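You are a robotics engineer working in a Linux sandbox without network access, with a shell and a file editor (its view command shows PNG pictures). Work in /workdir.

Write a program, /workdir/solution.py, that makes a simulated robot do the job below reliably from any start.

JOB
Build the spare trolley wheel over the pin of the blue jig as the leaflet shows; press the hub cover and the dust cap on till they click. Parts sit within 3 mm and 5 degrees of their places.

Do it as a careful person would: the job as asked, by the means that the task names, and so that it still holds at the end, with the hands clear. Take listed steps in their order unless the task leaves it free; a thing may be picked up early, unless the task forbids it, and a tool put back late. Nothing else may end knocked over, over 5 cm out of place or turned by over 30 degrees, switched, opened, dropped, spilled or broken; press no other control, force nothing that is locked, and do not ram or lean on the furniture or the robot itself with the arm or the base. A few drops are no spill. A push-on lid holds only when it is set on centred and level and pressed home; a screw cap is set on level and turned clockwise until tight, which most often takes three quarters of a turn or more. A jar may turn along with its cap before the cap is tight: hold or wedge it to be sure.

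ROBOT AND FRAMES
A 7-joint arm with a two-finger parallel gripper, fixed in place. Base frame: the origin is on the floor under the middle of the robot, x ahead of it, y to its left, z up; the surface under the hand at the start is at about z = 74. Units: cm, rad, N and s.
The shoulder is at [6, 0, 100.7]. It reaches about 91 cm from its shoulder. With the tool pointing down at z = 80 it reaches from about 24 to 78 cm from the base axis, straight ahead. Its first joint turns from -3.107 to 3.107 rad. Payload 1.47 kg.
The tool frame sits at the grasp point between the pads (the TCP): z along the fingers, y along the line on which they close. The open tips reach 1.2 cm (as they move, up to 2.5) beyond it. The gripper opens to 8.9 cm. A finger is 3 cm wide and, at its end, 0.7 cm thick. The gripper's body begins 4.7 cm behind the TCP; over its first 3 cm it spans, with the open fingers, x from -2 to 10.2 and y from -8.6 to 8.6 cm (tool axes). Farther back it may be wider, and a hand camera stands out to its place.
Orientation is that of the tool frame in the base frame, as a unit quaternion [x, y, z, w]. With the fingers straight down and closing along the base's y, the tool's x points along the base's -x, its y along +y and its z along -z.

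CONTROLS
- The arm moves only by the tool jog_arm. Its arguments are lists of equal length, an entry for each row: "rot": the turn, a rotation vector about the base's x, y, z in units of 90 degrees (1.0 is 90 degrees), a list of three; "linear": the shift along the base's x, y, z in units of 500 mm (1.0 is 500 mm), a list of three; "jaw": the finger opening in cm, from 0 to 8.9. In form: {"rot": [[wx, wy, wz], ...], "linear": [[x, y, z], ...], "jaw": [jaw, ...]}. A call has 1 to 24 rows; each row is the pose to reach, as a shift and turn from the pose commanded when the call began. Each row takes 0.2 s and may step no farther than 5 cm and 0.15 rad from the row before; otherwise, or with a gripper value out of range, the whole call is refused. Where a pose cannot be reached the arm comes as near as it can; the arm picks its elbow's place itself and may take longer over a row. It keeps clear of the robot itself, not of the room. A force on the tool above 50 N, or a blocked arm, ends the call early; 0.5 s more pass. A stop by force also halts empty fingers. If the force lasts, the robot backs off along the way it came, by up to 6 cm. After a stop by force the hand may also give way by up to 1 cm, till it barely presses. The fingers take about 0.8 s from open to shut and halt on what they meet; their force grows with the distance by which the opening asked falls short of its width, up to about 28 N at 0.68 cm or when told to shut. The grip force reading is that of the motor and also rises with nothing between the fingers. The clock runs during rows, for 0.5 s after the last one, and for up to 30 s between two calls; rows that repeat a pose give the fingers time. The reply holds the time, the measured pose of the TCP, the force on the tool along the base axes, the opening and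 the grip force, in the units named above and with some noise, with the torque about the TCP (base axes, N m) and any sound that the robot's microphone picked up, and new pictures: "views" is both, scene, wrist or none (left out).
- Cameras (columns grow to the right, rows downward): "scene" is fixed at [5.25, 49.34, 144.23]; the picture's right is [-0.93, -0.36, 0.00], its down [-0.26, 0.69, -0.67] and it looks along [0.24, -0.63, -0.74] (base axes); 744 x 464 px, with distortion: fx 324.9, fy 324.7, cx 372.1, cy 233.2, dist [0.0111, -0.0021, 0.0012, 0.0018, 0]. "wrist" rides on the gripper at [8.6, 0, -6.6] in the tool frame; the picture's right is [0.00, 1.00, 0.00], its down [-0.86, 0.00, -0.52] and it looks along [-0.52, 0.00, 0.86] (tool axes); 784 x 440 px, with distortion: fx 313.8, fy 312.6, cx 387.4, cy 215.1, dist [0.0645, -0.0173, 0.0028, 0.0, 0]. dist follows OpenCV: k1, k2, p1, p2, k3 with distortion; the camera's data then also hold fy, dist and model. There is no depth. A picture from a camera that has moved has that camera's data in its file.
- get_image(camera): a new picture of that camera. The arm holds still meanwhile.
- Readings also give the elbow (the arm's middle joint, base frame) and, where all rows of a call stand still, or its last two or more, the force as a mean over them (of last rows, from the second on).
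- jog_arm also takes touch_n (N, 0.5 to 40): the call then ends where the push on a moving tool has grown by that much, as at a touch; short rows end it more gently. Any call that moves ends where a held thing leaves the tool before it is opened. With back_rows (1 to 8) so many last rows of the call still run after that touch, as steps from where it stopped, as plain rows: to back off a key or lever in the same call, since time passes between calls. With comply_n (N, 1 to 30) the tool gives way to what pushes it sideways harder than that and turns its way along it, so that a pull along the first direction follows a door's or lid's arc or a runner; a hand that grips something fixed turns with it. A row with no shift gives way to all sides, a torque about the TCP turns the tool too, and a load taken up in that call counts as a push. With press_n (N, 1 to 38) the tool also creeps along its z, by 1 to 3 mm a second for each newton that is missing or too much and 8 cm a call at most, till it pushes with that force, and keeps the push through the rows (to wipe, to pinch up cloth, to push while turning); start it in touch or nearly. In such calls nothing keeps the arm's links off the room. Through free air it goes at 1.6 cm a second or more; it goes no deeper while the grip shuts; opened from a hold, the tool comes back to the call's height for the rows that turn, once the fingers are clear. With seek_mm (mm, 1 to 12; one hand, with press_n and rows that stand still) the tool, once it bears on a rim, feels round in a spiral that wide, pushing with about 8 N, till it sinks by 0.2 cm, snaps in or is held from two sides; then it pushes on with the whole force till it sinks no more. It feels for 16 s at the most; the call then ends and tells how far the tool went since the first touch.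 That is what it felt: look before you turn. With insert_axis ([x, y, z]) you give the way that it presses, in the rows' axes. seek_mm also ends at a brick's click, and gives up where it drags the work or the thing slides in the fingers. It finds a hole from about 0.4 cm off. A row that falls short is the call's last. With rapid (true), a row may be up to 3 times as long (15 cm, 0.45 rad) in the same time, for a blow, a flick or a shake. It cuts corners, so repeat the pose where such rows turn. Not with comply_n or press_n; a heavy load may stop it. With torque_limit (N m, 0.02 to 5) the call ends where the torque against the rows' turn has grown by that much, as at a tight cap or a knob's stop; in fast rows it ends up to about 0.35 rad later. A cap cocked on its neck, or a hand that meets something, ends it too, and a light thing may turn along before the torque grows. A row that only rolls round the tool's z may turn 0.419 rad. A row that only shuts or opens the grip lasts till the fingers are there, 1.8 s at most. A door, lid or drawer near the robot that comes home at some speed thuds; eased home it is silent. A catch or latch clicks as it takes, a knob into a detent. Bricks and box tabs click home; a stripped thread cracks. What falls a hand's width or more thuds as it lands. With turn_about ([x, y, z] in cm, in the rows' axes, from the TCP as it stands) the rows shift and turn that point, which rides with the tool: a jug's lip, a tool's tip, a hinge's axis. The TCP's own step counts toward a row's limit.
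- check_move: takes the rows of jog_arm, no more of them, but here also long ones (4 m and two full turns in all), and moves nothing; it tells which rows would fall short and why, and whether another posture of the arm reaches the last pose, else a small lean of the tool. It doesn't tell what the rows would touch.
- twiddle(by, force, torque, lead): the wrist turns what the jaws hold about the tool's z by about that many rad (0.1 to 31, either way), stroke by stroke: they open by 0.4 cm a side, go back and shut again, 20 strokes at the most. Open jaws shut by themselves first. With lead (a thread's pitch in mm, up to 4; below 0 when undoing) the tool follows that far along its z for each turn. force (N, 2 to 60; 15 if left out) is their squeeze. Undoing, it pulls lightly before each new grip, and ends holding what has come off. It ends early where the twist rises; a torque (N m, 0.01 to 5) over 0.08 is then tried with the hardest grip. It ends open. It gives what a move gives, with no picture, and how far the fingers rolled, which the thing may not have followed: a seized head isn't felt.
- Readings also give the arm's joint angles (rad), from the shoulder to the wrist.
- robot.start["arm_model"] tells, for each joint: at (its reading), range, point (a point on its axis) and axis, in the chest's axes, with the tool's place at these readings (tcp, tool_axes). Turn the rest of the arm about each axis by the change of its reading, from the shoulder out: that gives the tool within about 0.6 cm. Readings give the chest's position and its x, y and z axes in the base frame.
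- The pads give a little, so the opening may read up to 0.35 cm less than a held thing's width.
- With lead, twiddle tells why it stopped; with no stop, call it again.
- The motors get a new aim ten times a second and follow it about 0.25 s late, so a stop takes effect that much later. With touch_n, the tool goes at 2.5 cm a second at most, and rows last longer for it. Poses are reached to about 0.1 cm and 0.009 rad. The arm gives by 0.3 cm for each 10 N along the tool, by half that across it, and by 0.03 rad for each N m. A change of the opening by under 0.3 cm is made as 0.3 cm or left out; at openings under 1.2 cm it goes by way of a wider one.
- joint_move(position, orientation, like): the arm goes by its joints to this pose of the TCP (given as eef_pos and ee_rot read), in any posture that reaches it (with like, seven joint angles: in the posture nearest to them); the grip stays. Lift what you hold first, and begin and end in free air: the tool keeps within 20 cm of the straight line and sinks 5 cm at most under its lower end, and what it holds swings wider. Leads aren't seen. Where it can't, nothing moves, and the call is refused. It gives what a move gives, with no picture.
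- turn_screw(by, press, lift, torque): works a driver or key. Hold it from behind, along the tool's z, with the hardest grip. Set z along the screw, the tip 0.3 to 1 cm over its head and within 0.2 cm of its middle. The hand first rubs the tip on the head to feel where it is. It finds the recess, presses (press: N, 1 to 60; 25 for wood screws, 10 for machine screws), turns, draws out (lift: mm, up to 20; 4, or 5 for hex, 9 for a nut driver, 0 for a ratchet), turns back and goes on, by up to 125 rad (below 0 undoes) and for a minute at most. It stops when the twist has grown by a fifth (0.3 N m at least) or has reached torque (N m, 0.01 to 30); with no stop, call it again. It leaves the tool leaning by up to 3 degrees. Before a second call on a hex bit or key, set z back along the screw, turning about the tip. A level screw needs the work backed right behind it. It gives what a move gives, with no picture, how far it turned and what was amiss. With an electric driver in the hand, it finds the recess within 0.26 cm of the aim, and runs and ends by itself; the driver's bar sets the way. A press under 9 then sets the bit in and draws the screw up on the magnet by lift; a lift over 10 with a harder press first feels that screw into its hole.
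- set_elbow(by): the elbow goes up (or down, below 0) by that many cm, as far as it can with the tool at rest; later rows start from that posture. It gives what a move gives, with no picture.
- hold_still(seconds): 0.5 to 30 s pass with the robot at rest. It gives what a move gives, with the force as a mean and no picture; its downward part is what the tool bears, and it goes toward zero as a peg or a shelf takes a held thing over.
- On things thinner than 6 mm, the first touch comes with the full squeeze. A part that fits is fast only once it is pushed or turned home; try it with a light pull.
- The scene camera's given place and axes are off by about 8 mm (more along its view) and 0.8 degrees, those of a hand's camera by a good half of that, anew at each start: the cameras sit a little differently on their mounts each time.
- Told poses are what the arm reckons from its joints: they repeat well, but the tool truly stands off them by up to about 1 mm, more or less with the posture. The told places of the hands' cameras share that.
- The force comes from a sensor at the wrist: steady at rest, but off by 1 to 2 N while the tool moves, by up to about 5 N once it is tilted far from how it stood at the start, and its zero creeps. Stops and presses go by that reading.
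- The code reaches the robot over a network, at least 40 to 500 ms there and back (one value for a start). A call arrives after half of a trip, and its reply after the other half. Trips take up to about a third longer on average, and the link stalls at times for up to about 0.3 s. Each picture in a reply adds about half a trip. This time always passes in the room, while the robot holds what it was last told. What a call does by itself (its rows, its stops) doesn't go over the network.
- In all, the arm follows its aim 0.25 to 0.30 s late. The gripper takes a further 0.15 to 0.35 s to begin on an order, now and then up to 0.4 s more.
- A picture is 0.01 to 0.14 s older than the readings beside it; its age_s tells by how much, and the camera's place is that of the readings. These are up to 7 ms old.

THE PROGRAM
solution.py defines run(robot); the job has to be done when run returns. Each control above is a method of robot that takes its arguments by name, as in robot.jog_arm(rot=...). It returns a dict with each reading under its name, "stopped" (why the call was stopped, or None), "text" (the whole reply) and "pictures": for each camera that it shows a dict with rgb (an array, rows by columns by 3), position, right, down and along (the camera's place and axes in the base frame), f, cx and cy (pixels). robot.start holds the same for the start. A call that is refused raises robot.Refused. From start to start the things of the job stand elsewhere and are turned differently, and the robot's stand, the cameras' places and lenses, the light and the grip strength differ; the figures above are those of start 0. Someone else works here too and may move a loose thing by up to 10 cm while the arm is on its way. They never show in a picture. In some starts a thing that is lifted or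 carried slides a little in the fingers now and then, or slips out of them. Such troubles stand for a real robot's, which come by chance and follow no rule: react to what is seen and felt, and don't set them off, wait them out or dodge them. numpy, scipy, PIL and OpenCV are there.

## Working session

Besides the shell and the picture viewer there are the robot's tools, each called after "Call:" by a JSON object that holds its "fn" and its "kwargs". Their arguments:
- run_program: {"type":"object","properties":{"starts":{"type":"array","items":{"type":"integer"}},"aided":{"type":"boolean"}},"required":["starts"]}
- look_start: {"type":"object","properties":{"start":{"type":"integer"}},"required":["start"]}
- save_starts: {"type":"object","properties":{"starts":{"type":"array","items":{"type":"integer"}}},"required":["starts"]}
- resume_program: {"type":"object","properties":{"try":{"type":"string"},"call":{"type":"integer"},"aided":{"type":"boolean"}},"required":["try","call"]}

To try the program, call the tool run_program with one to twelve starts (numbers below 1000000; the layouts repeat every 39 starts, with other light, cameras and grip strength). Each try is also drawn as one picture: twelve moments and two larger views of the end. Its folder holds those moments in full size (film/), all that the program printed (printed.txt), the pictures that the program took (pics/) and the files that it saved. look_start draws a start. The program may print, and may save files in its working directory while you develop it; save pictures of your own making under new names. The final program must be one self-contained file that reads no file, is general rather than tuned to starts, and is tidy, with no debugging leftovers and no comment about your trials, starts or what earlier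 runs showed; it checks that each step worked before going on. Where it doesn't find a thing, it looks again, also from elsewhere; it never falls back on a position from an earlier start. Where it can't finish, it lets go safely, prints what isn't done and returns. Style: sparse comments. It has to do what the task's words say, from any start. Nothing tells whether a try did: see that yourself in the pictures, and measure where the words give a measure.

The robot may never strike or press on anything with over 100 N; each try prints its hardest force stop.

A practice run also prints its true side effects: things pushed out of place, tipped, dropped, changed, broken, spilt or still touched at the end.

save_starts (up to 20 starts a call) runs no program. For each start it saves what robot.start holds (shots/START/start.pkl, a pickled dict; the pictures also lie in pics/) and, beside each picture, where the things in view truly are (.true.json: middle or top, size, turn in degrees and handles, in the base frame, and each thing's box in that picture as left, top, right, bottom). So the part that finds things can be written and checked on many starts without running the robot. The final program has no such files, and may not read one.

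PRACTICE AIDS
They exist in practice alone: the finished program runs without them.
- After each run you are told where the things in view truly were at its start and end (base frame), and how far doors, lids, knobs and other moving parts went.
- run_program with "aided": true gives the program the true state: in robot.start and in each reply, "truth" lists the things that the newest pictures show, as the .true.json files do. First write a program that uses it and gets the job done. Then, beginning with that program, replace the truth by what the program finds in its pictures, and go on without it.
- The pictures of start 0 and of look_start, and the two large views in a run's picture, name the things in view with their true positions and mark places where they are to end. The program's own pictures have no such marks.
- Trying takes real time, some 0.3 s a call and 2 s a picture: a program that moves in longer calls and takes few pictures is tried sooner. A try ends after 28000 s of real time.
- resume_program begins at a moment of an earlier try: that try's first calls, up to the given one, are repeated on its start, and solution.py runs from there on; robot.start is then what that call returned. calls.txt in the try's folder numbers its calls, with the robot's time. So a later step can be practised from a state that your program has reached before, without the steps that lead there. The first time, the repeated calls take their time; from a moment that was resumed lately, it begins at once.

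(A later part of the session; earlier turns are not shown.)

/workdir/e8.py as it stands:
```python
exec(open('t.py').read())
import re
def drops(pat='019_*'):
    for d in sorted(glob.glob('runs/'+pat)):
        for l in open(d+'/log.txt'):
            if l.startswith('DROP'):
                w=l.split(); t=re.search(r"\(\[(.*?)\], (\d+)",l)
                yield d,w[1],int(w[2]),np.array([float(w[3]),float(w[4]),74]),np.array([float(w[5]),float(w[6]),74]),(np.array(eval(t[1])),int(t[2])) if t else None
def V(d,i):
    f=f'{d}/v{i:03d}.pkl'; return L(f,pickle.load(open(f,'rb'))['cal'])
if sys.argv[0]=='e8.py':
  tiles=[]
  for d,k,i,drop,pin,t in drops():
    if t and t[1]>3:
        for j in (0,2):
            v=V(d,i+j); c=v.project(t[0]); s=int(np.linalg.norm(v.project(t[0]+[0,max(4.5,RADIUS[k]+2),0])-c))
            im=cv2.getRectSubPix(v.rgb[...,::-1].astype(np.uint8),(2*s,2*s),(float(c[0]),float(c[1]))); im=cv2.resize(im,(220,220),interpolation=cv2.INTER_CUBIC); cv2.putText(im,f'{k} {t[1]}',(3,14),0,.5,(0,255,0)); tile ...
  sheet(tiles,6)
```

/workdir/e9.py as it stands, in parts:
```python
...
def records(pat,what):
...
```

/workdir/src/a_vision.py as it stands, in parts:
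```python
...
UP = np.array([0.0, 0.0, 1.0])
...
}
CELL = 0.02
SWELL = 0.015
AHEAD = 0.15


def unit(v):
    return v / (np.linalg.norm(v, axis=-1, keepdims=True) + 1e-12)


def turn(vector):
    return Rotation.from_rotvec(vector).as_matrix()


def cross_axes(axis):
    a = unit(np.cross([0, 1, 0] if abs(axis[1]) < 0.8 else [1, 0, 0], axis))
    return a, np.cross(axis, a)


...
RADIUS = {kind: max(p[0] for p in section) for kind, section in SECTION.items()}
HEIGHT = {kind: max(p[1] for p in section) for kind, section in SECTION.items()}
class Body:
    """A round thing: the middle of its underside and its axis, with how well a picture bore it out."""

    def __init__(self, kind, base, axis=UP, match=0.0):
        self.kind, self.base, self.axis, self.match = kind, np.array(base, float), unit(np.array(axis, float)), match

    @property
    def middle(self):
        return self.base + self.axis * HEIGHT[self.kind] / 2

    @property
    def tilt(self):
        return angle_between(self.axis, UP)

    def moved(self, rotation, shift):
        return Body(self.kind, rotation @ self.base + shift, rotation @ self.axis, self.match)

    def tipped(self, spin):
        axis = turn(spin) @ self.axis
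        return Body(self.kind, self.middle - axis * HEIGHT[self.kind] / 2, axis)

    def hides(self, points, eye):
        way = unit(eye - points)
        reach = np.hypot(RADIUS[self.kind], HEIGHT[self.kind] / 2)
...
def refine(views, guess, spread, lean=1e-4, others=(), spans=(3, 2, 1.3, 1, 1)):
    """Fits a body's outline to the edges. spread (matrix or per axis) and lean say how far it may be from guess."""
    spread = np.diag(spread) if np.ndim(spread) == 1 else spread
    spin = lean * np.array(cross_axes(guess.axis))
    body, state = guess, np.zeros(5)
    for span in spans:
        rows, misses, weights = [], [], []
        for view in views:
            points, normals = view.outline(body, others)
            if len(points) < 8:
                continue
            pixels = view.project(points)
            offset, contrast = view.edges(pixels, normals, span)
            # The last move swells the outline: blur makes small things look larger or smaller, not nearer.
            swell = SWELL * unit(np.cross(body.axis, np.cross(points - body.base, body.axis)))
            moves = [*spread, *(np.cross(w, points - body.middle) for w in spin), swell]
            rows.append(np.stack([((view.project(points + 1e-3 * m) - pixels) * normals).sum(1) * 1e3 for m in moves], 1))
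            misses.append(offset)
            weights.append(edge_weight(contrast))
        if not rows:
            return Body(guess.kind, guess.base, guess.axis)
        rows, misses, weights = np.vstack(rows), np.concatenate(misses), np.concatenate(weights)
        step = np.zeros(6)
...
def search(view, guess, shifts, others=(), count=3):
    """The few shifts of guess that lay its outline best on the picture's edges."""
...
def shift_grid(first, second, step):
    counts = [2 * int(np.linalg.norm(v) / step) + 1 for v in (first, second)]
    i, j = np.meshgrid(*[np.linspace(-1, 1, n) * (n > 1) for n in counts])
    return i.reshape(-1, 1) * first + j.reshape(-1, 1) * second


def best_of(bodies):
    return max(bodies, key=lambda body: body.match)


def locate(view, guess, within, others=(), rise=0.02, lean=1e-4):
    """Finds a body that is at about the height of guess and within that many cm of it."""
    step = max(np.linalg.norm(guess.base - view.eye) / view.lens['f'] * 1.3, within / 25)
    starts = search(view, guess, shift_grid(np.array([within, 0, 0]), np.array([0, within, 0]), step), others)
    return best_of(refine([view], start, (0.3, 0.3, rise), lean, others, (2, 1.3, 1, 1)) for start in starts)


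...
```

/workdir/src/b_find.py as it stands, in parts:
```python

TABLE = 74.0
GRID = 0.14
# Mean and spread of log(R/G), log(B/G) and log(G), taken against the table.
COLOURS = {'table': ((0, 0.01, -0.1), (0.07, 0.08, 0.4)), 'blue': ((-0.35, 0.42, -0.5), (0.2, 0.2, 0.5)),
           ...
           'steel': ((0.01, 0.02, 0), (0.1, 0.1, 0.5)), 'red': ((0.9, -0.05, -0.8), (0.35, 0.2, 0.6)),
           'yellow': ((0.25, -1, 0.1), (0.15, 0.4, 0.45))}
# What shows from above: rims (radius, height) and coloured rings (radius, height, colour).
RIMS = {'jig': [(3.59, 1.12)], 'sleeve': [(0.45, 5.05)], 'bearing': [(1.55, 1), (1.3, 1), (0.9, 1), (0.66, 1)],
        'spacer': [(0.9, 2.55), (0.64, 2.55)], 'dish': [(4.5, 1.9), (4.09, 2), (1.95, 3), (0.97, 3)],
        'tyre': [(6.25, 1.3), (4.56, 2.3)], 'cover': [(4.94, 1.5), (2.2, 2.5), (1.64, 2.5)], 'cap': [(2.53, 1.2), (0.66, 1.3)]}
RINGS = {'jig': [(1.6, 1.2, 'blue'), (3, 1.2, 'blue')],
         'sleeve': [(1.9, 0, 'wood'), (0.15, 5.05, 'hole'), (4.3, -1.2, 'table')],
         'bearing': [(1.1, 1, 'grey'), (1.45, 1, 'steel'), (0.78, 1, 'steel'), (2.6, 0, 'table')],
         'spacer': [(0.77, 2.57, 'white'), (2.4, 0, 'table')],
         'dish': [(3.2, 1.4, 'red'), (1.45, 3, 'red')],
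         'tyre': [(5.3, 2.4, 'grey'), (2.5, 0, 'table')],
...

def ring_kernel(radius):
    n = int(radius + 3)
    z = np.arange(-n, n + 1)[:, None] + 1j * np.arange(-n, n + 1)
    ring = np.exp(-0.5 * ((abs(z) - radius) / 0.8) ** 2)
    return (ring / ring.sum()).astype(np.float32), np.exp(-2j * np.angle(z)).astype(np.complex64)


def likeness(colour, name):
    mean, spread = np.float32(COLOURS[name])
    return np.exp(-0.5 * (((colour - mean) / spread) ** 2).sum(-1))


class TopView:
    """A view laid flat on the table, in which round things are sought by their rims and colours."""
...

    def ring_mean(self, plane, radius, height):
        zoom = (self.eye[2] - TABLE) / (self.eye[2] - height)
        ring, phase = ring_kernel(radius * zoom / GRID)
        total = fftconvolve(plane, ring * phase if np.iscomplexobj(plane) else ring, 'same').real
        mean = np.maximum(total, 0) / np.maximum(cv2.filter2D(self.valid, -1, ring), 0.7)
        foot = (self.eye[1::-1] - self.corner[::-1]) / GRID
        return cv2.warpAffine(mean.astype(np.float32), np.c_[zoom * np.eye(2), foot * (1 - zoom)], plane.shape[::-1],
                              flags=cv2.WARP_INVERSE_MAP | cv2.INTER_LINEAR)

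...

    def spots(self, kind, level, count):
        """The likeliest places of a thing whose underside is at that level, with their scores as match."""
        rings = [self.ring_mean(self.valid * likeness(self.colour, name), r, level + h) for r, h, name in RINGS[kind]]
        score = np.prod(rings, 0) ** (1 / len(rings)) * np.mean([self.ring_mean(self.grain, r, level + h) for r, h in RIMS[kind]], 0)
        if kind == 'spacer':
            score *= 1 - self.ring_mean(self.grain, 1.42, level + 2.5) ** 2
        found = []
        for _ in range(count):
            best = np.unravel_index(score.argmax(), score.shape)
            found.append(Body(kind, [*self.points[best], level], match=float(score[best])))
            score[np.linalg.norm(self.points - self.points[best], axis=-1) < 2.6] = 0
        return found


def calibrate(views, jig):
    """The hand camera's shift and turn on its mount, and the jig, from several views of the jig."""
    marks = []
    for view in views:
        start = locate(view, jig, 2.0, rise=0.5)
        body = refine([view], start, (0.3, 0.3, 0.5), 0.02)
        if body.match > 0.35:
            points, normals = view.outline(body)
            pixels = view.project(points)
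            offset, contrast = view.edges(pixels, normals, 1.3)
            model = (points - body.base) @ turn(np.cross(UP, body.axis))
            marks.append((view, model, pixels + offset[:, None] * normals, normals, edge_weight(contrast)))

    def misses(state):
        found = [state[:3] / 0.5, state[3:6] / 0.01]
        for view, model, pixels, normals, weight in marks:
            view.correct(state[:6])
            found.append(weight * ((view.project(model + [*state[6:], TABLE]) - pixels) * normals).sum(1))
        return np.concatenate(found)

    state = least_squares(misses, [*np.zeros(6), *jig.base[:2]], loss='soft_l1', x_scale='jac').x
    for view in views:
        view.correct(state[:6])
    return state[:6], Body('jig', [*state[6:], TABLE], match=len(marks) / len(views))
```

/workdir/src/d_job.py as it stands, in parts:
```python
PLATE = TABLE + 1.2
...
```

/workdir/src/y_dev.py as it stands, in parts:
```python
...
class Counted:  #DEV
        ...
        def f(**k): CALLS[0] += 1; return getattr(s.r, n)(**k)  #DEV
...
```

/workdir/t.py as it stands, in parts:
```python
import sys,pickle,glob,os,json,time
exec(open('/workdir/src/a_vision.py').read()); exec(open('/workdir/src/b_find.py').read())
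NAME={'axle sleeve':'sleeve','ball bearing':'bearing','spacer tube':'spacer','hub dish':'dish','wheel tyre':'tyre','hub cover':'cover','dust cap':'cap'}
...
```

View /workdir/tmp/b.png

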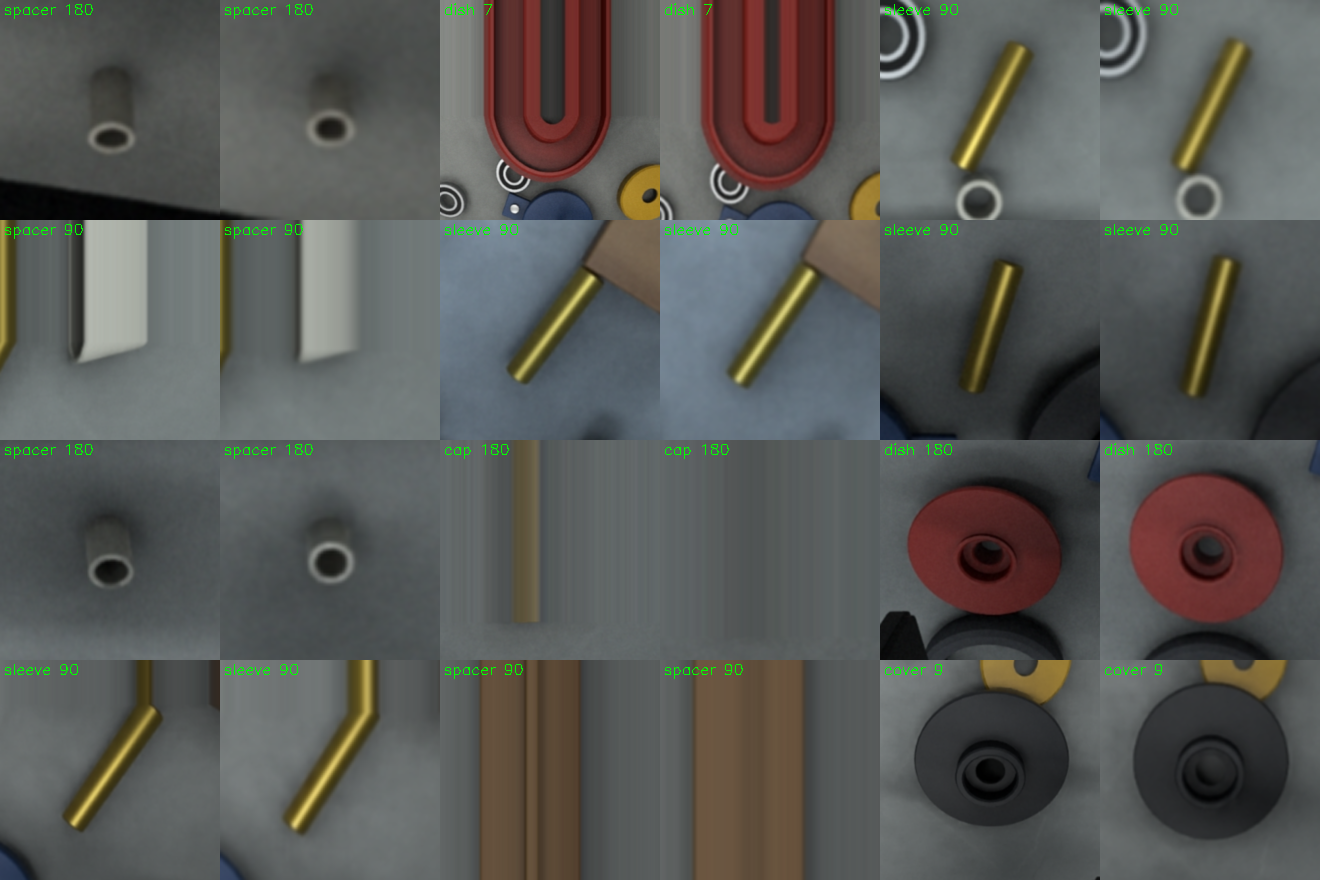

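```bash
cd /workdir && python sm.py 017; python sm.py 018; grep -h -B3 -A2 "left the tool" runs/01[78]*/log.txt | grep -v "F \[ *-\?[0-9.]* *-\?[0-9.]* *[1-4][0-9]\.\|^--" | cut -c1-220 | head -60
```

```text
017_start41 cal [ 0.28 -0.16 -0.4 0.64 -0.35 -0.05]  | slee: L3 l0.04 i-0.01m.59 | bear: L4 l4.93 i4.92m.51 pT0.03/1.5 i0.04m.48 | spac: L0 slid[-.1 -. -. ] tip1 m.44 l4.92 w0.94 i0.79m.46 | dish: L0 l0.01 i-0.06m.56 | tyre: L0 l0.76 i0.66m.55 | cove: L0 l2.21 i1.93m.33 snap pT1.96/22.71 i2.1m.36 | bear: L1 l4.45 i4.51m.50 pT3.62/22.61 i3.87m.55 | cap : L0 l3.81 i3.96m.85 snap pT3.59/23.02 i3.84m.85
017_start45 cal [-0.16 -0.03 -1.49 -0.47 0.12 -0.24]  | slee: L0 slid[-.2 -. -.2] tip0 m.71 err[-.12 -.04 -.22]/0 l4.95 w0.03 i0.01m.72 | bear: L1 l4.85 i4.86m.74 pT0.0/0.22 i-0.01m.69 | spac: L3 l1.0 i0.94m.53 | dish: L2 l0.13 i-0.04m.73 | tyre: L0 l0.76 i0.7m.62 | cove: L0 l2.19 i2.07m.58 snap pT2.0/26.49 i2.08m.61 | bear: L0 l4.91 i4.91m.73 pT3.64/17.59 i3.62m.73 | cap : L0 l3.82 i3.83m.84 snap pT3.65/14.06 i3.73m.86
017_start58 cal [ 0.14 0.11 -0.09 0.05 -0.04 -0.2 ]  | slee: L1 l-0.01 i-0.04m.71 | bear: L1 l-0.01 i-0.01m.60 | spac: L0 l1.02 i0.93m.62 | dish: L3 l0.09 i0.06m.69 | tyre: L0 LEFT@z86.89 | tyre1: L0 l0.79 i0.75m.61 | cove: L0 l2.19 i2.16m.50 snap pT1.5/23.39 i2.16m.53 | bear: L7 l4.92 i4.99m.68 pT3.66/15.38 i3.78m.61 | cap : L0 l4.44 i3.94m.85 snap pT3.65/17.82 i3.79m.81
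017_start59 REACH REACH REACH REACH REACH cal [-0.06 -0.13 -0.46 0.06 -0.22 -0.57]  REACH | slee: L3 l0.06 i-0.04m.73 | bear: L0 l4.95 i4.93m.76 pT0.06/29.78 i-0.1m.70 | spac: L0 l5.02 w0.93 i0.9m.42 | dish: L1 l0.64 i0.36m.44 pF0.46/35.92 i0.11m.40 | tyre: L0 slid[-.5 .3 . ] tip18 m.16 err[ .17 -.52 .99]/19 l8.64 slid[-1.1 .8 -1.3] tip33 m.11 err[ .9 -.66 -1.76]/47 LEFT@z87.51 l0.66 | tyre1:
  >> Not done: the tyre was not found
018_start103 cal [-0.58 -0.22 0.45 -0.35 -0.4 -0.91]  | slee: L0 l3.75 w-0.08 i-0.06m.63 | bear: L1 l4.96 i0.21m.73 pT0.05/11.49 i0.07m.71 | spac: L0 l0.98 i0.98m.61 | dish: L0 l0.01 i-0.03m.73 | tyre: L0 slid[-.2 .1 . ] tip0 m.56 l0.81 i0.71m.65 | cove: L0 l2.36 i2.03m.51 snap pT2.12/27.15 i2.08m.64 | bear: L0 l4.95 i4.93m.82 pT3.73/25.06 i3.7m.79 | cap : L0 l3.87 i3.86m.83 snap pT3.53/24.05 i3.73m.85
018_start104 cal [-0.25 0.22 -0.93 -1.18 0.23 -0.38]  | slee: L0 l4.4 w-0.05 i-0.03m.67 | bear: L0 l4.94 i4.67m.58 pT0.02/10.96 i0.01m.59 | spac: L0 l1.0 i1.12m.54 room cover L0 | dish: L0 l-0.03 i-0.09m.66 | tyre: L0 slid[-.1 .2 . ] tip0 m.57 l0.72 i0.65m.59 | cove: L0 l2.16 i1.92m.48 snap pT2.04/20.61 i2.05m.55 | bear: L4 l4.91 i4.84m.60 pT3.7/14.22 i3.59m.59 | cap : L0 l3.8 i3.73m.73 snap pT3.68/15.58 i3.68m.79
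018_start107 cal [-0.08 -0.05 0.21 -0.42 0.37 1.09]  | slee: L0 l5.12 w-0.1 i-0.05m.71 | bear: L1 l4.89 i4.82m.79 pT0.08/11.42 i0.03m.72 | spac: L0 | spac1: L0 l0.95 i0.89m.62 | dish: L0 l0.02 i-0.02m.76 | tyre: L0 slid[-.2 . -. ] tip0 m.55 l0.94 i0.74m.65 | cove: L0 l2.18 i1.98m.52 snap pT2.09/17.49 i1.9m.52 | bear: L0 l4.9 i4.88m.79 pT3.67/8.86 i3.6m.79 | cap : L0 l3.86 i3.83m.87 snap pT3.68/19.53 i3.74m.86
018_start112 cal [ 0.24 -0.2 0.23 -0.69 1.06 0.83]  | slee: L0 l2.97 w-0.07 i-0.03m.69 | bear: L0 l4.93 i4.69m.63 pT0.05/16.53 i0.03m.53 | spac: L2 slid[0. . .] tip0 m.41 l1.05 i1.11m.53 room bearing L0 | dish: L3 l0.01 i-0.02m.67 | tyre: L0 slid[-.  .2 -. ] tip0 m.53 l0.74 i0.73m.59 | cove: L0 l2.16 i2.2m.30 snap pT2.1/27.05 i2.08m.58 | bear: L0 l4.52 i4.59m.56 pT3.67/26.35 i3.87m.59 | cap : L0 l3.84 i3.92m.81 snap pT3.69/19.97 i3.8m.82
018_start79 cal [-0.3 0.08 -0.27 -0.02 0.71 0.49]  | slee: L0 l5.24 w-0.11 i-0.02m.74 | bear: L2 l4.88 i4.83m.79 pT0.1/6.1 i0.04m.75 | spac: L1 l4.89 w0.93 i1.06m.66 | dish: L3 l0.72 i0.0m.77 room cap L0 | tyre: L0 l0.74 i0.72m.66 | cove: L0 l2.18 i2.13m.59 snap pT1.69/22.75 i2.11m.65 | bear: L0 | bear1: L0 | bear2: L0 l5.07 i4.35m.30 pF4.22/39.83 i4.73m.28
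  >> Not done: the bearing is not seated
018_start81 cal [ 0.74 -0.02 -0.98 0.12 0.18 -0.03]  | slee: L1 slid[-.2 -.1 -.3] tip1 m.70 err[-.16 -.1 -.34]/0 l4.15 w-0.23 i0.04m.75 | bear: L0 l4.9 i4.8m.52 pT0.06/7.2 i0.02m.47 | spac: L0 | spac1: L0 l4.78 w0.74 i0.89m.54 room cover L0 | dish: L2 l0.01 i-0.0m.63 | tyre: L0 l0.77 i0.71m.56 | cove: L0 l2.18 i2.02m.44 snap pT2.04/14.12 i1.86m.50 | bear: L0 LEFT@z85.65 thud stopped in row  | bear1: L0 l4.98 i4.77m.36 pT3.73/16.81 i3.8m.50 | cap : L4 err[0.17 .06 .1 ]/0 l4.44 i3.88m.79 snap pT3.74/20.62 i3.76m.80
018_start85 cal [-0.22 -0.31 -0.16 -0.23 0.59 -0.44]  | slee: L0 l-0.05 i-0.03m.73 | bear: L0 l4.92 i4.87m.83 pT0.03/0.01 i-0.12m.79 | spac: L1 l1.0 i0.82m.63 | dish: L0 l0.01 i0.0m.78 | tyre: L0 l0.74 i0.74m.67 | cove: L0 l2.19 i2.05m.56 snap pT2.13/25.28 i2.11m.67 | bear: L4 l4.52 i3.66m.84 | cap : L0 l3.86 i3.88m.86 snap pT3.66/18.12 i3.74m.85
018_start94 cal [ 0.09 -0.52 0.4 -0.5 0.73 0.11]  | slee: L0 slid[-.3 -.2 -.3] tip4 m.64 err[-.36 -.16 -.39]/0 l5.45 slid[0.1 .1 .2] tip3 m.74 err[-.17 .02 -.11]/4 l4.37 w0.06 i0.14m.72 | bear: L0 l5.01 i4.79m.67 pT0.03/2.05 i0.07m.61 | spac: L0 l1.11 i1.05m.60 | dish: L2 l0.14 i0.04m.70 | tyre: L0 err[0.09 .08 .17]/0 l0.86 i0.8m.58 | cove: L0 l2.29 i2.14m.47 snap pT2.08/26.28 i2.16m.57 | bear: L0 l5.02 i5.01m.62 pT3.67/23.06 i3.83m.58 | cap : L2 | cap 1: L0 l4.55 i3.91m.78 snap pT3.65/25.43 i3.83m.82
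018_start95 cal [ 0.07 -0.42 1.07 0.11 -0.51 -0.32]  | slee: L1 l-0.01 i-0.05m.70 | bear: L1 l0.93 i0.87m.71 pT0.03/22.2 i-0.06m.63 | spac: L2 l1.02 i0.98m.43 room cap L0 | dish: L1 l0.02 i-0.05m.65 | tyre: L0 l0.75 i0.73m.60 | cove: L0 l2.2 i2.19m.49 snap pT1.74/13.54 i1.88m.42 | bear: L0 l4.96 i4.54m.34 pT3.71/2.1 i3.55m.64 | cap : L0 l3.86 i3.86m.84 snap stops so far: 1 pT3.69/20.3 i3.77m.86
018_start96 cal [-0.38 0.07 -0.08 0.33 0.12 -0.32]  | slee: L0 l-0.05 i-0.04m.68 | bear: L0 l4.92 i4.84m.70 pT0.12/8.17 i0.01m.60 | spac: L0 l4.92 w0.94 i0.9m.56 room cover L0 | dish: L0 l2.38 i-0.03m.72 | tyre: L0 slid[ .  .2 -. ] tip0 m.52 l0.77 i0.71m.61 | cove: L0 l2.18 i1.98m.50 snap pT1.98/26.15 i2.1m.57 | bear: L0 l4.9 i4.99m.65 pT3.67/4.91 i3.65m.62 | cap : L0 l4.49 i3.85m.79 snap pT3.66/16.35 i3.71m.82
018_start97 cal [ 0.31 -0.21 -0.22 0.19 -0.44 0.2 ]  | slee: L1 l0.0 i0.05m.74 | bear: L1 l3.59 i3.56m.64 pT0.09/4.33 i0.0m.56 | spac: L0 l4.92 w0.92 i0.92m.52 | dish: L3 l0.03 i-0.06m.66 | tyre: L0 l0.72 i0.69m.59 | cove: L0 l2.13 i2.08m.48 snap pT2.12/17.49 i2.08m.51 | bear: L7 l4.92 i4.91m.58 pT3.72/23.06 i3.74m.58 | cap : L0 l3.79 i3.89m.86 snap pT3.68/21.07 i3.78m.83
018_start98 cal [-0.15 -0.29 0.6 -0.54 0.11 0.49]  | slee: L3 | slee1: L3 | slee2: L3 | slee3: L3 | slee4: L3 i0.06m.18
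  >> Not done: the sleeve is not seated
pressed True 1.96 [-6.09 -0.2  22.71]
    208 313.7 [65.17  6.01 83.78] F [-0.2 -0.5  1.3] w 5.17 stopped in row 4: the held thing left the tool; the commanded pose is now the measured one
    209 314.7 [65.17  6.03 86.03] F [ 0.2 -0.1  0. ] w 5.17
    210 316.0 [65.44  6.05 86.97] F [ 0.2 -0.3  0.4] w 8.89
pressed True 2.0 [-6.21 -1.71 26.49]
    195 298.9 [60.16 15.82 83.63] F [-0.1  0.  -0.1] w 4.75 stopped in row 4: the held thing left the tool; the commanded pose is now the measured one
    196 299.9 [60.2  15.82 86.07] F [0.  0.3 0. ] w 5.17
    197 301.3 [60.54 15.97 87.04] F [0.1 0.  0. ] w 8.84
    116 181.6 [43.78 45.91 77.97] F [-0.2  0.3 -0.1] w 3.31
    117 182.8 [43.8  45.9  77.99] F [-0.02  0.07  0.06] w 1.89
    118 184.1 [43.7  45.91 79.95] F [-0.2  0.3 -1.6] w 1.89
    119 185.3 [43.78 45.93 86.89] F [-0.3  0.2  0. ] w 0.0 stopped in row 3: the held thing left the tool; the commanded pose is now the measured one
    120 186.8 [43.79 45.96 86.93] F [-0.25  0.08 -0.24] w 1.2
STEP tyre 1
pressed True 1.5 [-6.02 -1.86 23.39]
    175 275.1 [65.06 20.81 82.73] F [-0.2  0.1 -0.3] w 5.15 stopped in row 3: the held thing left the tool; the commanded pose is now the measured one
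    176 276.3 [65.05 20.84 86.04] F [-0.4  0.2 -0.1] w 5.15
    177 277.7 [65.4  20.99 87.  ] F [-0.2  0.3 -0.3] w 8.88
    169 295.9 [ 58.07 -34.94  81.34] F [-1.5  0.5  3. ] w 2.2 stopped in row 6: the held thing left the tool; the commanded pose is now the measured one
    170 297.6 [ 57.9  -34.96  81.29] F [2.94 0.57 5.42] w 2.52
  picture 32
sight tyre [ 53.47 -32.23  82.92] ax [ 0.1 -0. ] m 0.16 | tyre [ 52.33 -31.46  81.63] ax [ 26.8 -18.7] m 0.11 [ 52.9  -31.86  82.64] ('TRUE', ([52.0, -31.2, 84.4], 47, -27.0))
   mates jig [0.06 0.05] 0.90; sleeve [-0.04  0.07] 0.44; bearing [0. 0.] 0.00; spacer [0.06 0.03] 0.62; dish [0.02 0.07] 0.60;
    202 354.4 [ 58.92 -29.29  87.51] F [0.  0.8 0.3] w 0.0 stopped in row 6: the held thing left the tool; the commanded pose is now the measured one
    203 357.0 [ 58.9  -29.17  85.07] F [0.3 0.8 0.5] w 0.0
    204 358.1 [ 59.06 -29.19  85.06] F [0.3 0.7 0.3] w 0.0
    199 324.9 [55.58 11.07 81.2 ] F [ 0.3 -0.6  0.9] w 5.18 stopped in row 5: the force on the tool changed by as much as was asked; the commanded pose now lies on the row's line, as far along as the tool got
    200 326.5 [55.6  11.1  81.19] F [-0.41 -1.18  4.97] w 5.18
    202 331.3 [55.63 11.13 81.23] F [-0.4 -0.3 -0.1] w 5.18 stopped in row 2: the held thing left the tool; the commanded pose is now the measured one
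    203 332.9 [55.71 11.07 81.23] F [-1.47 -0.05  4.4 ] w 5.26
    204 335.1 [55.72 11.1  81.2 ] F [-2.81 -0.53  9.75] w 5.29
pressed True 2.12 [-5.22 -1.38 27.15]
    209 346.9 [55.17 10.94 83.72] F [-0.6 -0.6  0.1] w 5.15 stopped in row 4: the held thing left the tool; the commanded pose is now the measured one
    210 348.1 [55.15 10.91 85.98] F [-0.4 -0.4 -0.1] w 5.15
    211 349.6 [55.53 11.06 87.  ] F [-0.5 -0.4 -0.1] w 8.89
pressed True 3.53 [-6.15 -0.91 24.05]
    280 460.4 [55.14 10.95 85.15] F [-0.2 -0.5 -0.2] w 2.38 stopped in row 4: the held thing left the tool; the commanded pose is now the measured one
    281 461.4 [55.11 10.96 85.97] F [ 0.1 -0.3 -0.4] w 2.38
    282 463.1 [55.54 11.08 87.04] F [-0.2 -0.3 -0.3] w 8.89
pressed True 2.04 [-3.01 -0.15 20.61]
    229 366.6 [55.24 11.09 83.55] F [ 0.3 -0.2 -0.3] w 5.25 stopped in row 4: the held thing left the tool; the commanded pose is now the measured one
    230 367.7 [55.23 11.1  86.  ] F [-0.1  0.1  0.2] w 5.25
    231 369.2 [55.51 11.07 87.01] F [0.  0.2 0.3] w 8.88
pressed True 2.09 [-3.56 -1.27 17.49]
    220 335.9 [55.34 25.85 82.87] F [0.4 0.1 0. ] w 4.93 stopped in row 3: the held thing left the tool; the commanded pose is now the measured one
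    221 337.2 [55.36 25.84 86.06] F [-0.2 -0.1 -0.2] w 5.19
    222 338.6 [55.51 25.96 87.02] F [-0.1  0.  -0.4] w 8.87
pressed True 2.1 [-5.72 -1.43 27.05]
    229 382.2 [60.08 15.91 83.61] F [0.1 0.1 0. ] w 5.17 stopped in row 4: the held thing left the tool; the commanded pose is now the measured one
    230 383.4 [60.04 15.89 86.01] F [ 0.   0.2 -0.3] w 5.17
    231 385.0 [60.47 16.02 87.03] F [ 0.   0.  -0.4] w 8.84
pressed True 1.69 [-3.98 -1.68 22.75]
    255 384.8 [60.18 20.9  83.02] F [ 0.3 -0.1  0.1] w 4.71 stopped in row 3: the held thing left the tool; the commanded pose is now the measured one
    256 385.9 [60.18 20.91 86.01] F [ 0.4 -0.3 -0.1] w 5.24
    257 387.3 [60.45 21.09 86.96] F [ 0.6 -0.5 -0.2] w 8.87
pressed False 4.22 [-7.15 -7.21 39.83]
    323 479.5 [59.92 20.92 85.85] F [ 0.1 -0.5 -0.3] w 1.4 stopped in row 4: the held thing left the tool; the commanded pose is now the measured one
    324 480.4 [59.89 20.89 85.94] F [ 0.1 -0.5 -0.4] w 1.71
    325 482.3 [60.46 21.02 87.  ] F [0.1 0.1 0.1] w 8.87
pressed True 2.04 [-3.21 -1.04 14.12]
```

```bash
cd /workdir && cp -r src src_v2 && python - <<'EOF'
import re
p='src/a_vision.py'; s=open(p).read()
s=s.replace("CELL = 0.02\nSWELL = 0.015\nAHEAD = 0.15\n","CELL = 0.02\n")
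s=s.replace("swell = SWELL * unit(","swell = 0.015 * unit(")
s=s.replace('''    def moved(self, rotation, shift):
        return Body(self.kind, rotation @ self.base + shift, rotation @ self.axis, self.match)

    def tipped(self, spin):
        axis = turn(spin) @ self.axis
        return Body(self.kind, self.middle - axis * HEIGHT[self.kind] / 2, axis)
''','''    @property
    def lying(self):
        return self.tilt > 1.1

    def moved(self, rotation, shift):
        return Body(self.kind, rotation @ self.base + shift, rotation @ self.axis, self.match)

    def turned(self, spin, pivot):
        return self.moved(turn(spin), pivot - turn(spin) @ pivot)
''')
s=s.replace("    spin = lean * np.array(cross_axes(guess.axis))\n","    spin = np.reshape(lean, (-1, 1)) * np.array(cross_axes(guess.axis))\n")
i=s.index('def locate(view')
s=s[:i]+'''def locate(view, guess, within, others=(), rise=0.05, lean=1e-4):
    """Finds a body that is at about the height of guess and within that many cm of it."""
    step = max(np.linalg.norm(guess.base - view.eye) / view.lens['f'] * 1.3, within / 25)
    starts = search(view, guess, shift_grid(np.array([within, 0, 0]), np.array([0, within, 0]), step), others)
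    lean = (0.15, 1e-4) if guess.lying else lean
    return best_of(refine([view], start, (0.3, 0.3, rise), lean, others, (2, 1.3, 1, 1)) for start in starts)


def locate_held(view, guess):
    """Finds a gripped body, which may have slid between the pads and tipped about their closing line."""
    across = view.tool_axes[:, 1]
    ahead = np.cross(UP, across)
    spread = np.array([0.05 * ahead, 0.05 * across, 0.15 * UP])
    fit = lambda start: refine([view], start, spread, 0.04, (), (2, 1.3, 1, 1))
    tipped = [guess.turned(across * angle, view.tool + 2 * view.tool_axes[:, 2]) for angle in np.arange(-0.6, 0.61, 0.06)]
    best = fit(guess)
    for sideways, margin in ((0.07, 0.05), (0.7, 0.08)):
        shifts = shift_grid(ahead * sideways, UP * 1.0, 0.06) - UP * 0.5
        starts = sorted((search(view, body, shifts, count=1)[0] for body in tipped), key=lambda body: -body.match)
        slid = fit(best_of(fit(start) for start in starts[:4]))
        if slid.match > best.match + margin:
            best = slid
    return best
'''
open(p,'w').write(s)

p='src/b_find.py'; s=open(p).read()
s=s.replace('''def ring_kernel(radius):
    n = int(radius + 3)
    z = np.arange(-n, n + 1)[:, None] + 1j * np.arange(-n, n + 1)
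''','''def ring_kernel(radius, stretch):
    """A ring, drawn out into an oval by plus and minus stretch (x + iy), and its edges' doubled directions."""
    n = int(radius + abs(stretch) + 3)
    z = np.arange(-n, n + 1)[:, None] + 1j * np.arange(-n, n + 1)
    if stretch:
        z = z - stretch * np.clip((z / stretch).real, -1, 1)
''')
s=s.replace('''    def ring_mean(self, plane, radius, height):''','''    def ring_mean(self, plane, radius, height, stretch=0):''')
s=s.replace("ring_kernel(radius * zoom / GRID)","ring_kernel(radius * zoom / GRID, stretch * zoom / GRID)")
i=s.index('    def spots(self'); j=s.index('def calibrate')
s=s[:i]+'''    def peaks(self, score, count):
        for _ in range(count):
            best = np.unravel_index(score.argmax(), score.shape)
            yield best, float(score[best])
            score = score * (np.linalg.norm(self.points - self.points[best], axis=-1) > 2.6)

    def spots(self, kind):
        """The likeliest places of an upright thing, with their scores as match."""
        level = PLATE if kind == 'sleeve' else TABLE
        rings = [self.ring_mean(self.valid * likeness(self.colour, name), r, level + h) for r, h, name in RINGS[kind]]
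        score = np.prod(rings, 0) ** (1 / len(rings)) * np.mean([self.ring_mean(self.grain, r, level + h) for r, h in RIMS[kind]], 0)
        if kind == 'spacer':
            score *= 1 - self.ring_mean(self.grain, 1.42, level + 2.5) ** 2
        return [Body(kind, [*self.points[best], level], match=match) for best, match in self.peaks(score, 3)]

    def lying_spots(self, kind):
        """The same for a tube that has fallen on its side."""
        radius, half = RADIUS[kind], HEIGHT[kind] / 2
        own, table = (self.valid * likeness(self.colour, name) for name in (TUBES[kind], 'table'))
        ways, scores = np.exp(1j * np.pi * np.arange(16) / 16), []
        for way in ways:
            mean = lambda plane, r: self.ring_mean(plane, r, TABLE + radius, way * (half - 0.8 * radius))
            scores.append(mean(self.grain, radius) * np.sqrt(mean(own, 0.4 * radius) * mean(table, radius + 0.6)))
        found = []
        for best, match in self.peaks(np.max(scores, 0), 3):
            way = ways[np.argmax([score[best] for score in scores])]
            axis = np.array([way.real, way.imag, 0])
            found.append(Body(kind, np.r_[self.points[best], TABLE + radius] - half * axis, axis, match))
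        return found


'''+s[j:]
s=s.replace("TABLE = 74.0\n","TABLE = 74.0\nPLATE = TABLE + 1.2\n")
s=s.replace("'yellow': ((0.25, -1, 0.1), (0.15, 0.4, 0.45))}","'yellow': ((0.25, -1, 0.1), (0.15, 0.4, 0.45)), 'brass': ((0.17, -0.8, 0), (0.12, 0.35, 0.7))}")
s=s.replace("\n\n\ndef ring_kernel","\nTUBES = {'sleeve': 'brass', 'spacer': 'white'}\n\n\ndef ring_kernel")
open(p,'w').write(s)
EOF
cat > e12.py <<'EOF'
exec(open('e9.py').read())
for d,k,i,drop,pin,t in drops():
    if k not in TUBES or not t: continue
    print(d[-3:],k,t)
    for j in range(3):
        v=V(d,i+j); t0=time.time(); top=TopView(v); S=top.lying_spots(k); dt=time.time()-t0
        F=[locate(v,s,.5,[Body('jig',pin)]) for s in S]
        print('   ',j,'%.1fs'%dt,*[f'{"T" if np.linalg.norm(s.middle-t[0])<1 else "f"} {s.match:.2f}/{f.match:.2f}'+(f' err{(f.middle-t[0]).round(2)}' if np.linalg.norm(s.middle-t[0])<1 else '')+';' for s,f in zip(S,F)])
EOF
python e12.py
cat > e13.py <<'EOF'
exec(open('e9.py').read())
E=collections.defaultdict(list)
for d,i,n,pin,stack,g,t in records('01[678]_*','sight'):
    if not t: continue
    v=V(d,i); s=locate_held(v,g); A=np.array([np.cross(UP,v.tool_axes[:,1]),v.tool_axes[:,1],UP]); e=A@(s.middle-t[0])
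    if t[1]<3: E[g.kind].append(np.r_[e,np.degrees(s.tilt),s.match])
    if abs(e).max()>.17 or t[1]>2 or s.tilt>.05: print(d[-6:],g.kind,'guess err',A@(g.middle-t[0]),'seen err',e,'tilt',round(np.degrees(s.tilt)),t[1],round(s.match,2))
for k,e in E.items(): e=np.array(e); print(k,e.mean(0),e.std(0),e[:,-1].min())
EOF
python e13.py
```

```text
117 sleeve (array([71.6, 20.5, 76.5]), 0)
    0 0.4s f 0.18/0.57; f 0.13/0.12; f 0.10/0.13;
    1 0.4s f 0.16/0.55; f 0.15/0.21; f 0.15/0.52;
    2 0.9s f 0.15/0.39; f 0.13/0.27; f 0.13/0.31;
117 spacer (array([29.9,  5.5, 75.3]), 180)
    0 0.4s f 0.30/0.35; f 0.27/0.32; f 0.25/0.29;
    1 0.3s f 0.34/0.33; f 0.29/0.26; f 0.26/0.15;
    2 0.7s f 0.30/0.28; f 0.28/0.40; f 0.27/0.45;
119 sleeve (array([73.8, -3. , 74.6]), 90)
    0 0.4s T 0.69/0.44 err[ 0.2  -0.11 -0.  ]; f 0.23/0.33; f 0.16/0.32;
    1 0.4s T 0.47/0.41 err[ 0.12  0.17 -0.  ]; f 0.16/0.35; f 0.15/0.28;
    2 0.7s T 0.71/0.39 err[-0.01 -0.22 -0.  ]; f 0.18/0.36; f 0.17/0.16;
119 spacer (array([74.8, -7.9, 74.9]), 90)
    0 0.3s f 0.23/0.14; f 0.19/0.32; f 0.18/0.18;
    1 0.3s T 0.57/0.55 err[0.01 0.04 0.01]; f 0.32/0.36; f 0.25/0.17;
    2 0.7s f 0.29/0.34; f 0.29/0.38; f 0.27/0.31;
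121 sleeve (array([63.9, 19.3, 74.6]), 90)
    0 0.4s T 0.66/0.69 err[ 0.16 -0.1  -0.  ]; f 0.25/0.32; f 0.17/0.33;
    1 0.4s T 0.62/0.49 err[0.33 0.21 0.  ]; f 0.19/0.35; f 0.15/0.34;
    2 0.8s T 0.68/0.81 err[ 0.09 -0.06 -0.01]; f 0.24/0.44; f 0.17/0.45;
121 spacer (array([50.8, 10. , 75.3]), 0)
    0 0.4s f 0.38/0.40; f 0.36/0.35; f 0.25/0.31;
    1 0.4s f 0.23/0.11; f 0.20/0.19; f 0.19/0.26;
    2 0.8s f 0.41/0.49; f 0.37/0.56; f 0.30/0.37;
122 sleeve (array([61.7, -0.7, 74.6]), 90)
    0 0.3s T 0.61/0.77 err[-0.02  0.04  0.  ]; f 0.20/0.18; f 0.13/0.14;
    1 0.3s T 0.61/0.72 err[0.05 0.04 0.  ]; f 0.16/0.39; f 0.14/0.17;
    2 0.7s T 0.64/0.84 err[ 0.01  0.04 -0.  ]; f 0.16/0.37; f 0.13/0.27;
122 spacer (array([39.7, -0.5, 75.3]), 180)
    0 0.3s f 0.20/0.26; f 0.17/0.17; f 0.16/0.06;
    1 0.3s T 0.22/0.31 err[-0.06  0.03 -0.4 ]; f 0.17/0.22; f 0.17/0.32;
    2 0.6s f 0.34/0.37; f 0.28/0.30; f 0.28/0.39;
123 sleeve (array([67.8, 10.8, 74.6]), 90)
    0 0.3s T 0.78/0.85 err[-0.07  0.03 -0.  ]; f 0.19/0.43; f 0.16/0.41;
    1 0.3s T 0.59/0.81 err[-0.03  0.02 -0.  ]; f 0.17/0.17; f 0.16/0.27;
    2 0.7s T 0.81/0.89 err[-0.05  0.06 -0.  ]; f 0.16/0.41; f 0.14/0.37;
123 spacer (array([79.5,  7.3, 74.9]), 90)
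    0 0.3s f 0.25/0.32; f 0.24/0.11; f 0.22/0.06;
    1 0.3s T 0.64/0.62 err[-0.06  0.04 -0.  ]; f 0.36/0.33; f 0.20/0.22;
    2 0.7s f 0.33/0.51; f 0.30/0.35; f 0.28/0.20;
start0 tyre guess err [0.142 0.144 0.11 ] seen err [ 0.198 -0.009  0.138] tilt 0 0 0.61
start0 cap guess err [ 0.171 -0.019  0.07 ] seen err [ 0.177 -0.014  0.109] tilt 1 0 0.72
tart41 cap guess err [0.03  0.016 0.03 ] seen err [-0.053  0.02   0.035] tilt 3 0 0.53
tart59 tyre guess err [0.657 0.317 1.05 ] seen err [0.478 0.343 0.956] tilt 17 19 0.17
tart59 tyre guess err [ 1.796  0.026 -0.25 ] seen err [ 1.805  0.027 -0.238] tilt 1 47 0.04
tart81 cap guess err [ 0.157 -0.031  0.13 ] seen err [ 0.172 -0.008  0.098] tilt 1 0 0.62
tart94 sleeve guess err [-0.42  -0.091 -0.32 ] seen err [-0.422 -0.104 -0.318] tilt 0 4 0.7
tart94 tyre guess err [0.135 0.126 0.12 ] seen err [ 0.119 -0.028  0.17 ] tilt 0 0 0.54
tart94 cap guess err [ 0.198 -0.087  0.07 ] seen err [ 0.176 -0.092  0.092] tilt 1 0 0.63
sleeve [-0.006  0.016 -0.019  0.738  0.661] [0.058 0.053 0.044 0.268 0.068] 0.5137217687696388
bearing [0.004 0.023 0.005 0.473 0.762] [0.066 0.05  0.051 0.292 0.078] 0.6067629660440632
spacer [-0.008  0.005 -0.03   0.451  0.613] [0.056 0.047 0.038 0.361 0.105] 0.400797709180414
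dish [0.017 0.007 0.017 0.243 0.691] [0.072 0.052 0.051 0.16  0.049] 0.6067168996370653
tyre [0.033 0.018 0.057 0.337 0.557] [0.065 0.045 0.047 0.169 0.028] 0.5177485474721881
cover [0.038 0.009 0.023 0.259 0.549] [0.07  0.044 0.057 0.081 0.04 ] 0.45803503838079507
cap [0.059 0.028 0.01  0.812 0.625] [0.084 0.058 0.058 0.594 0.047] 0.5287289157111624
```

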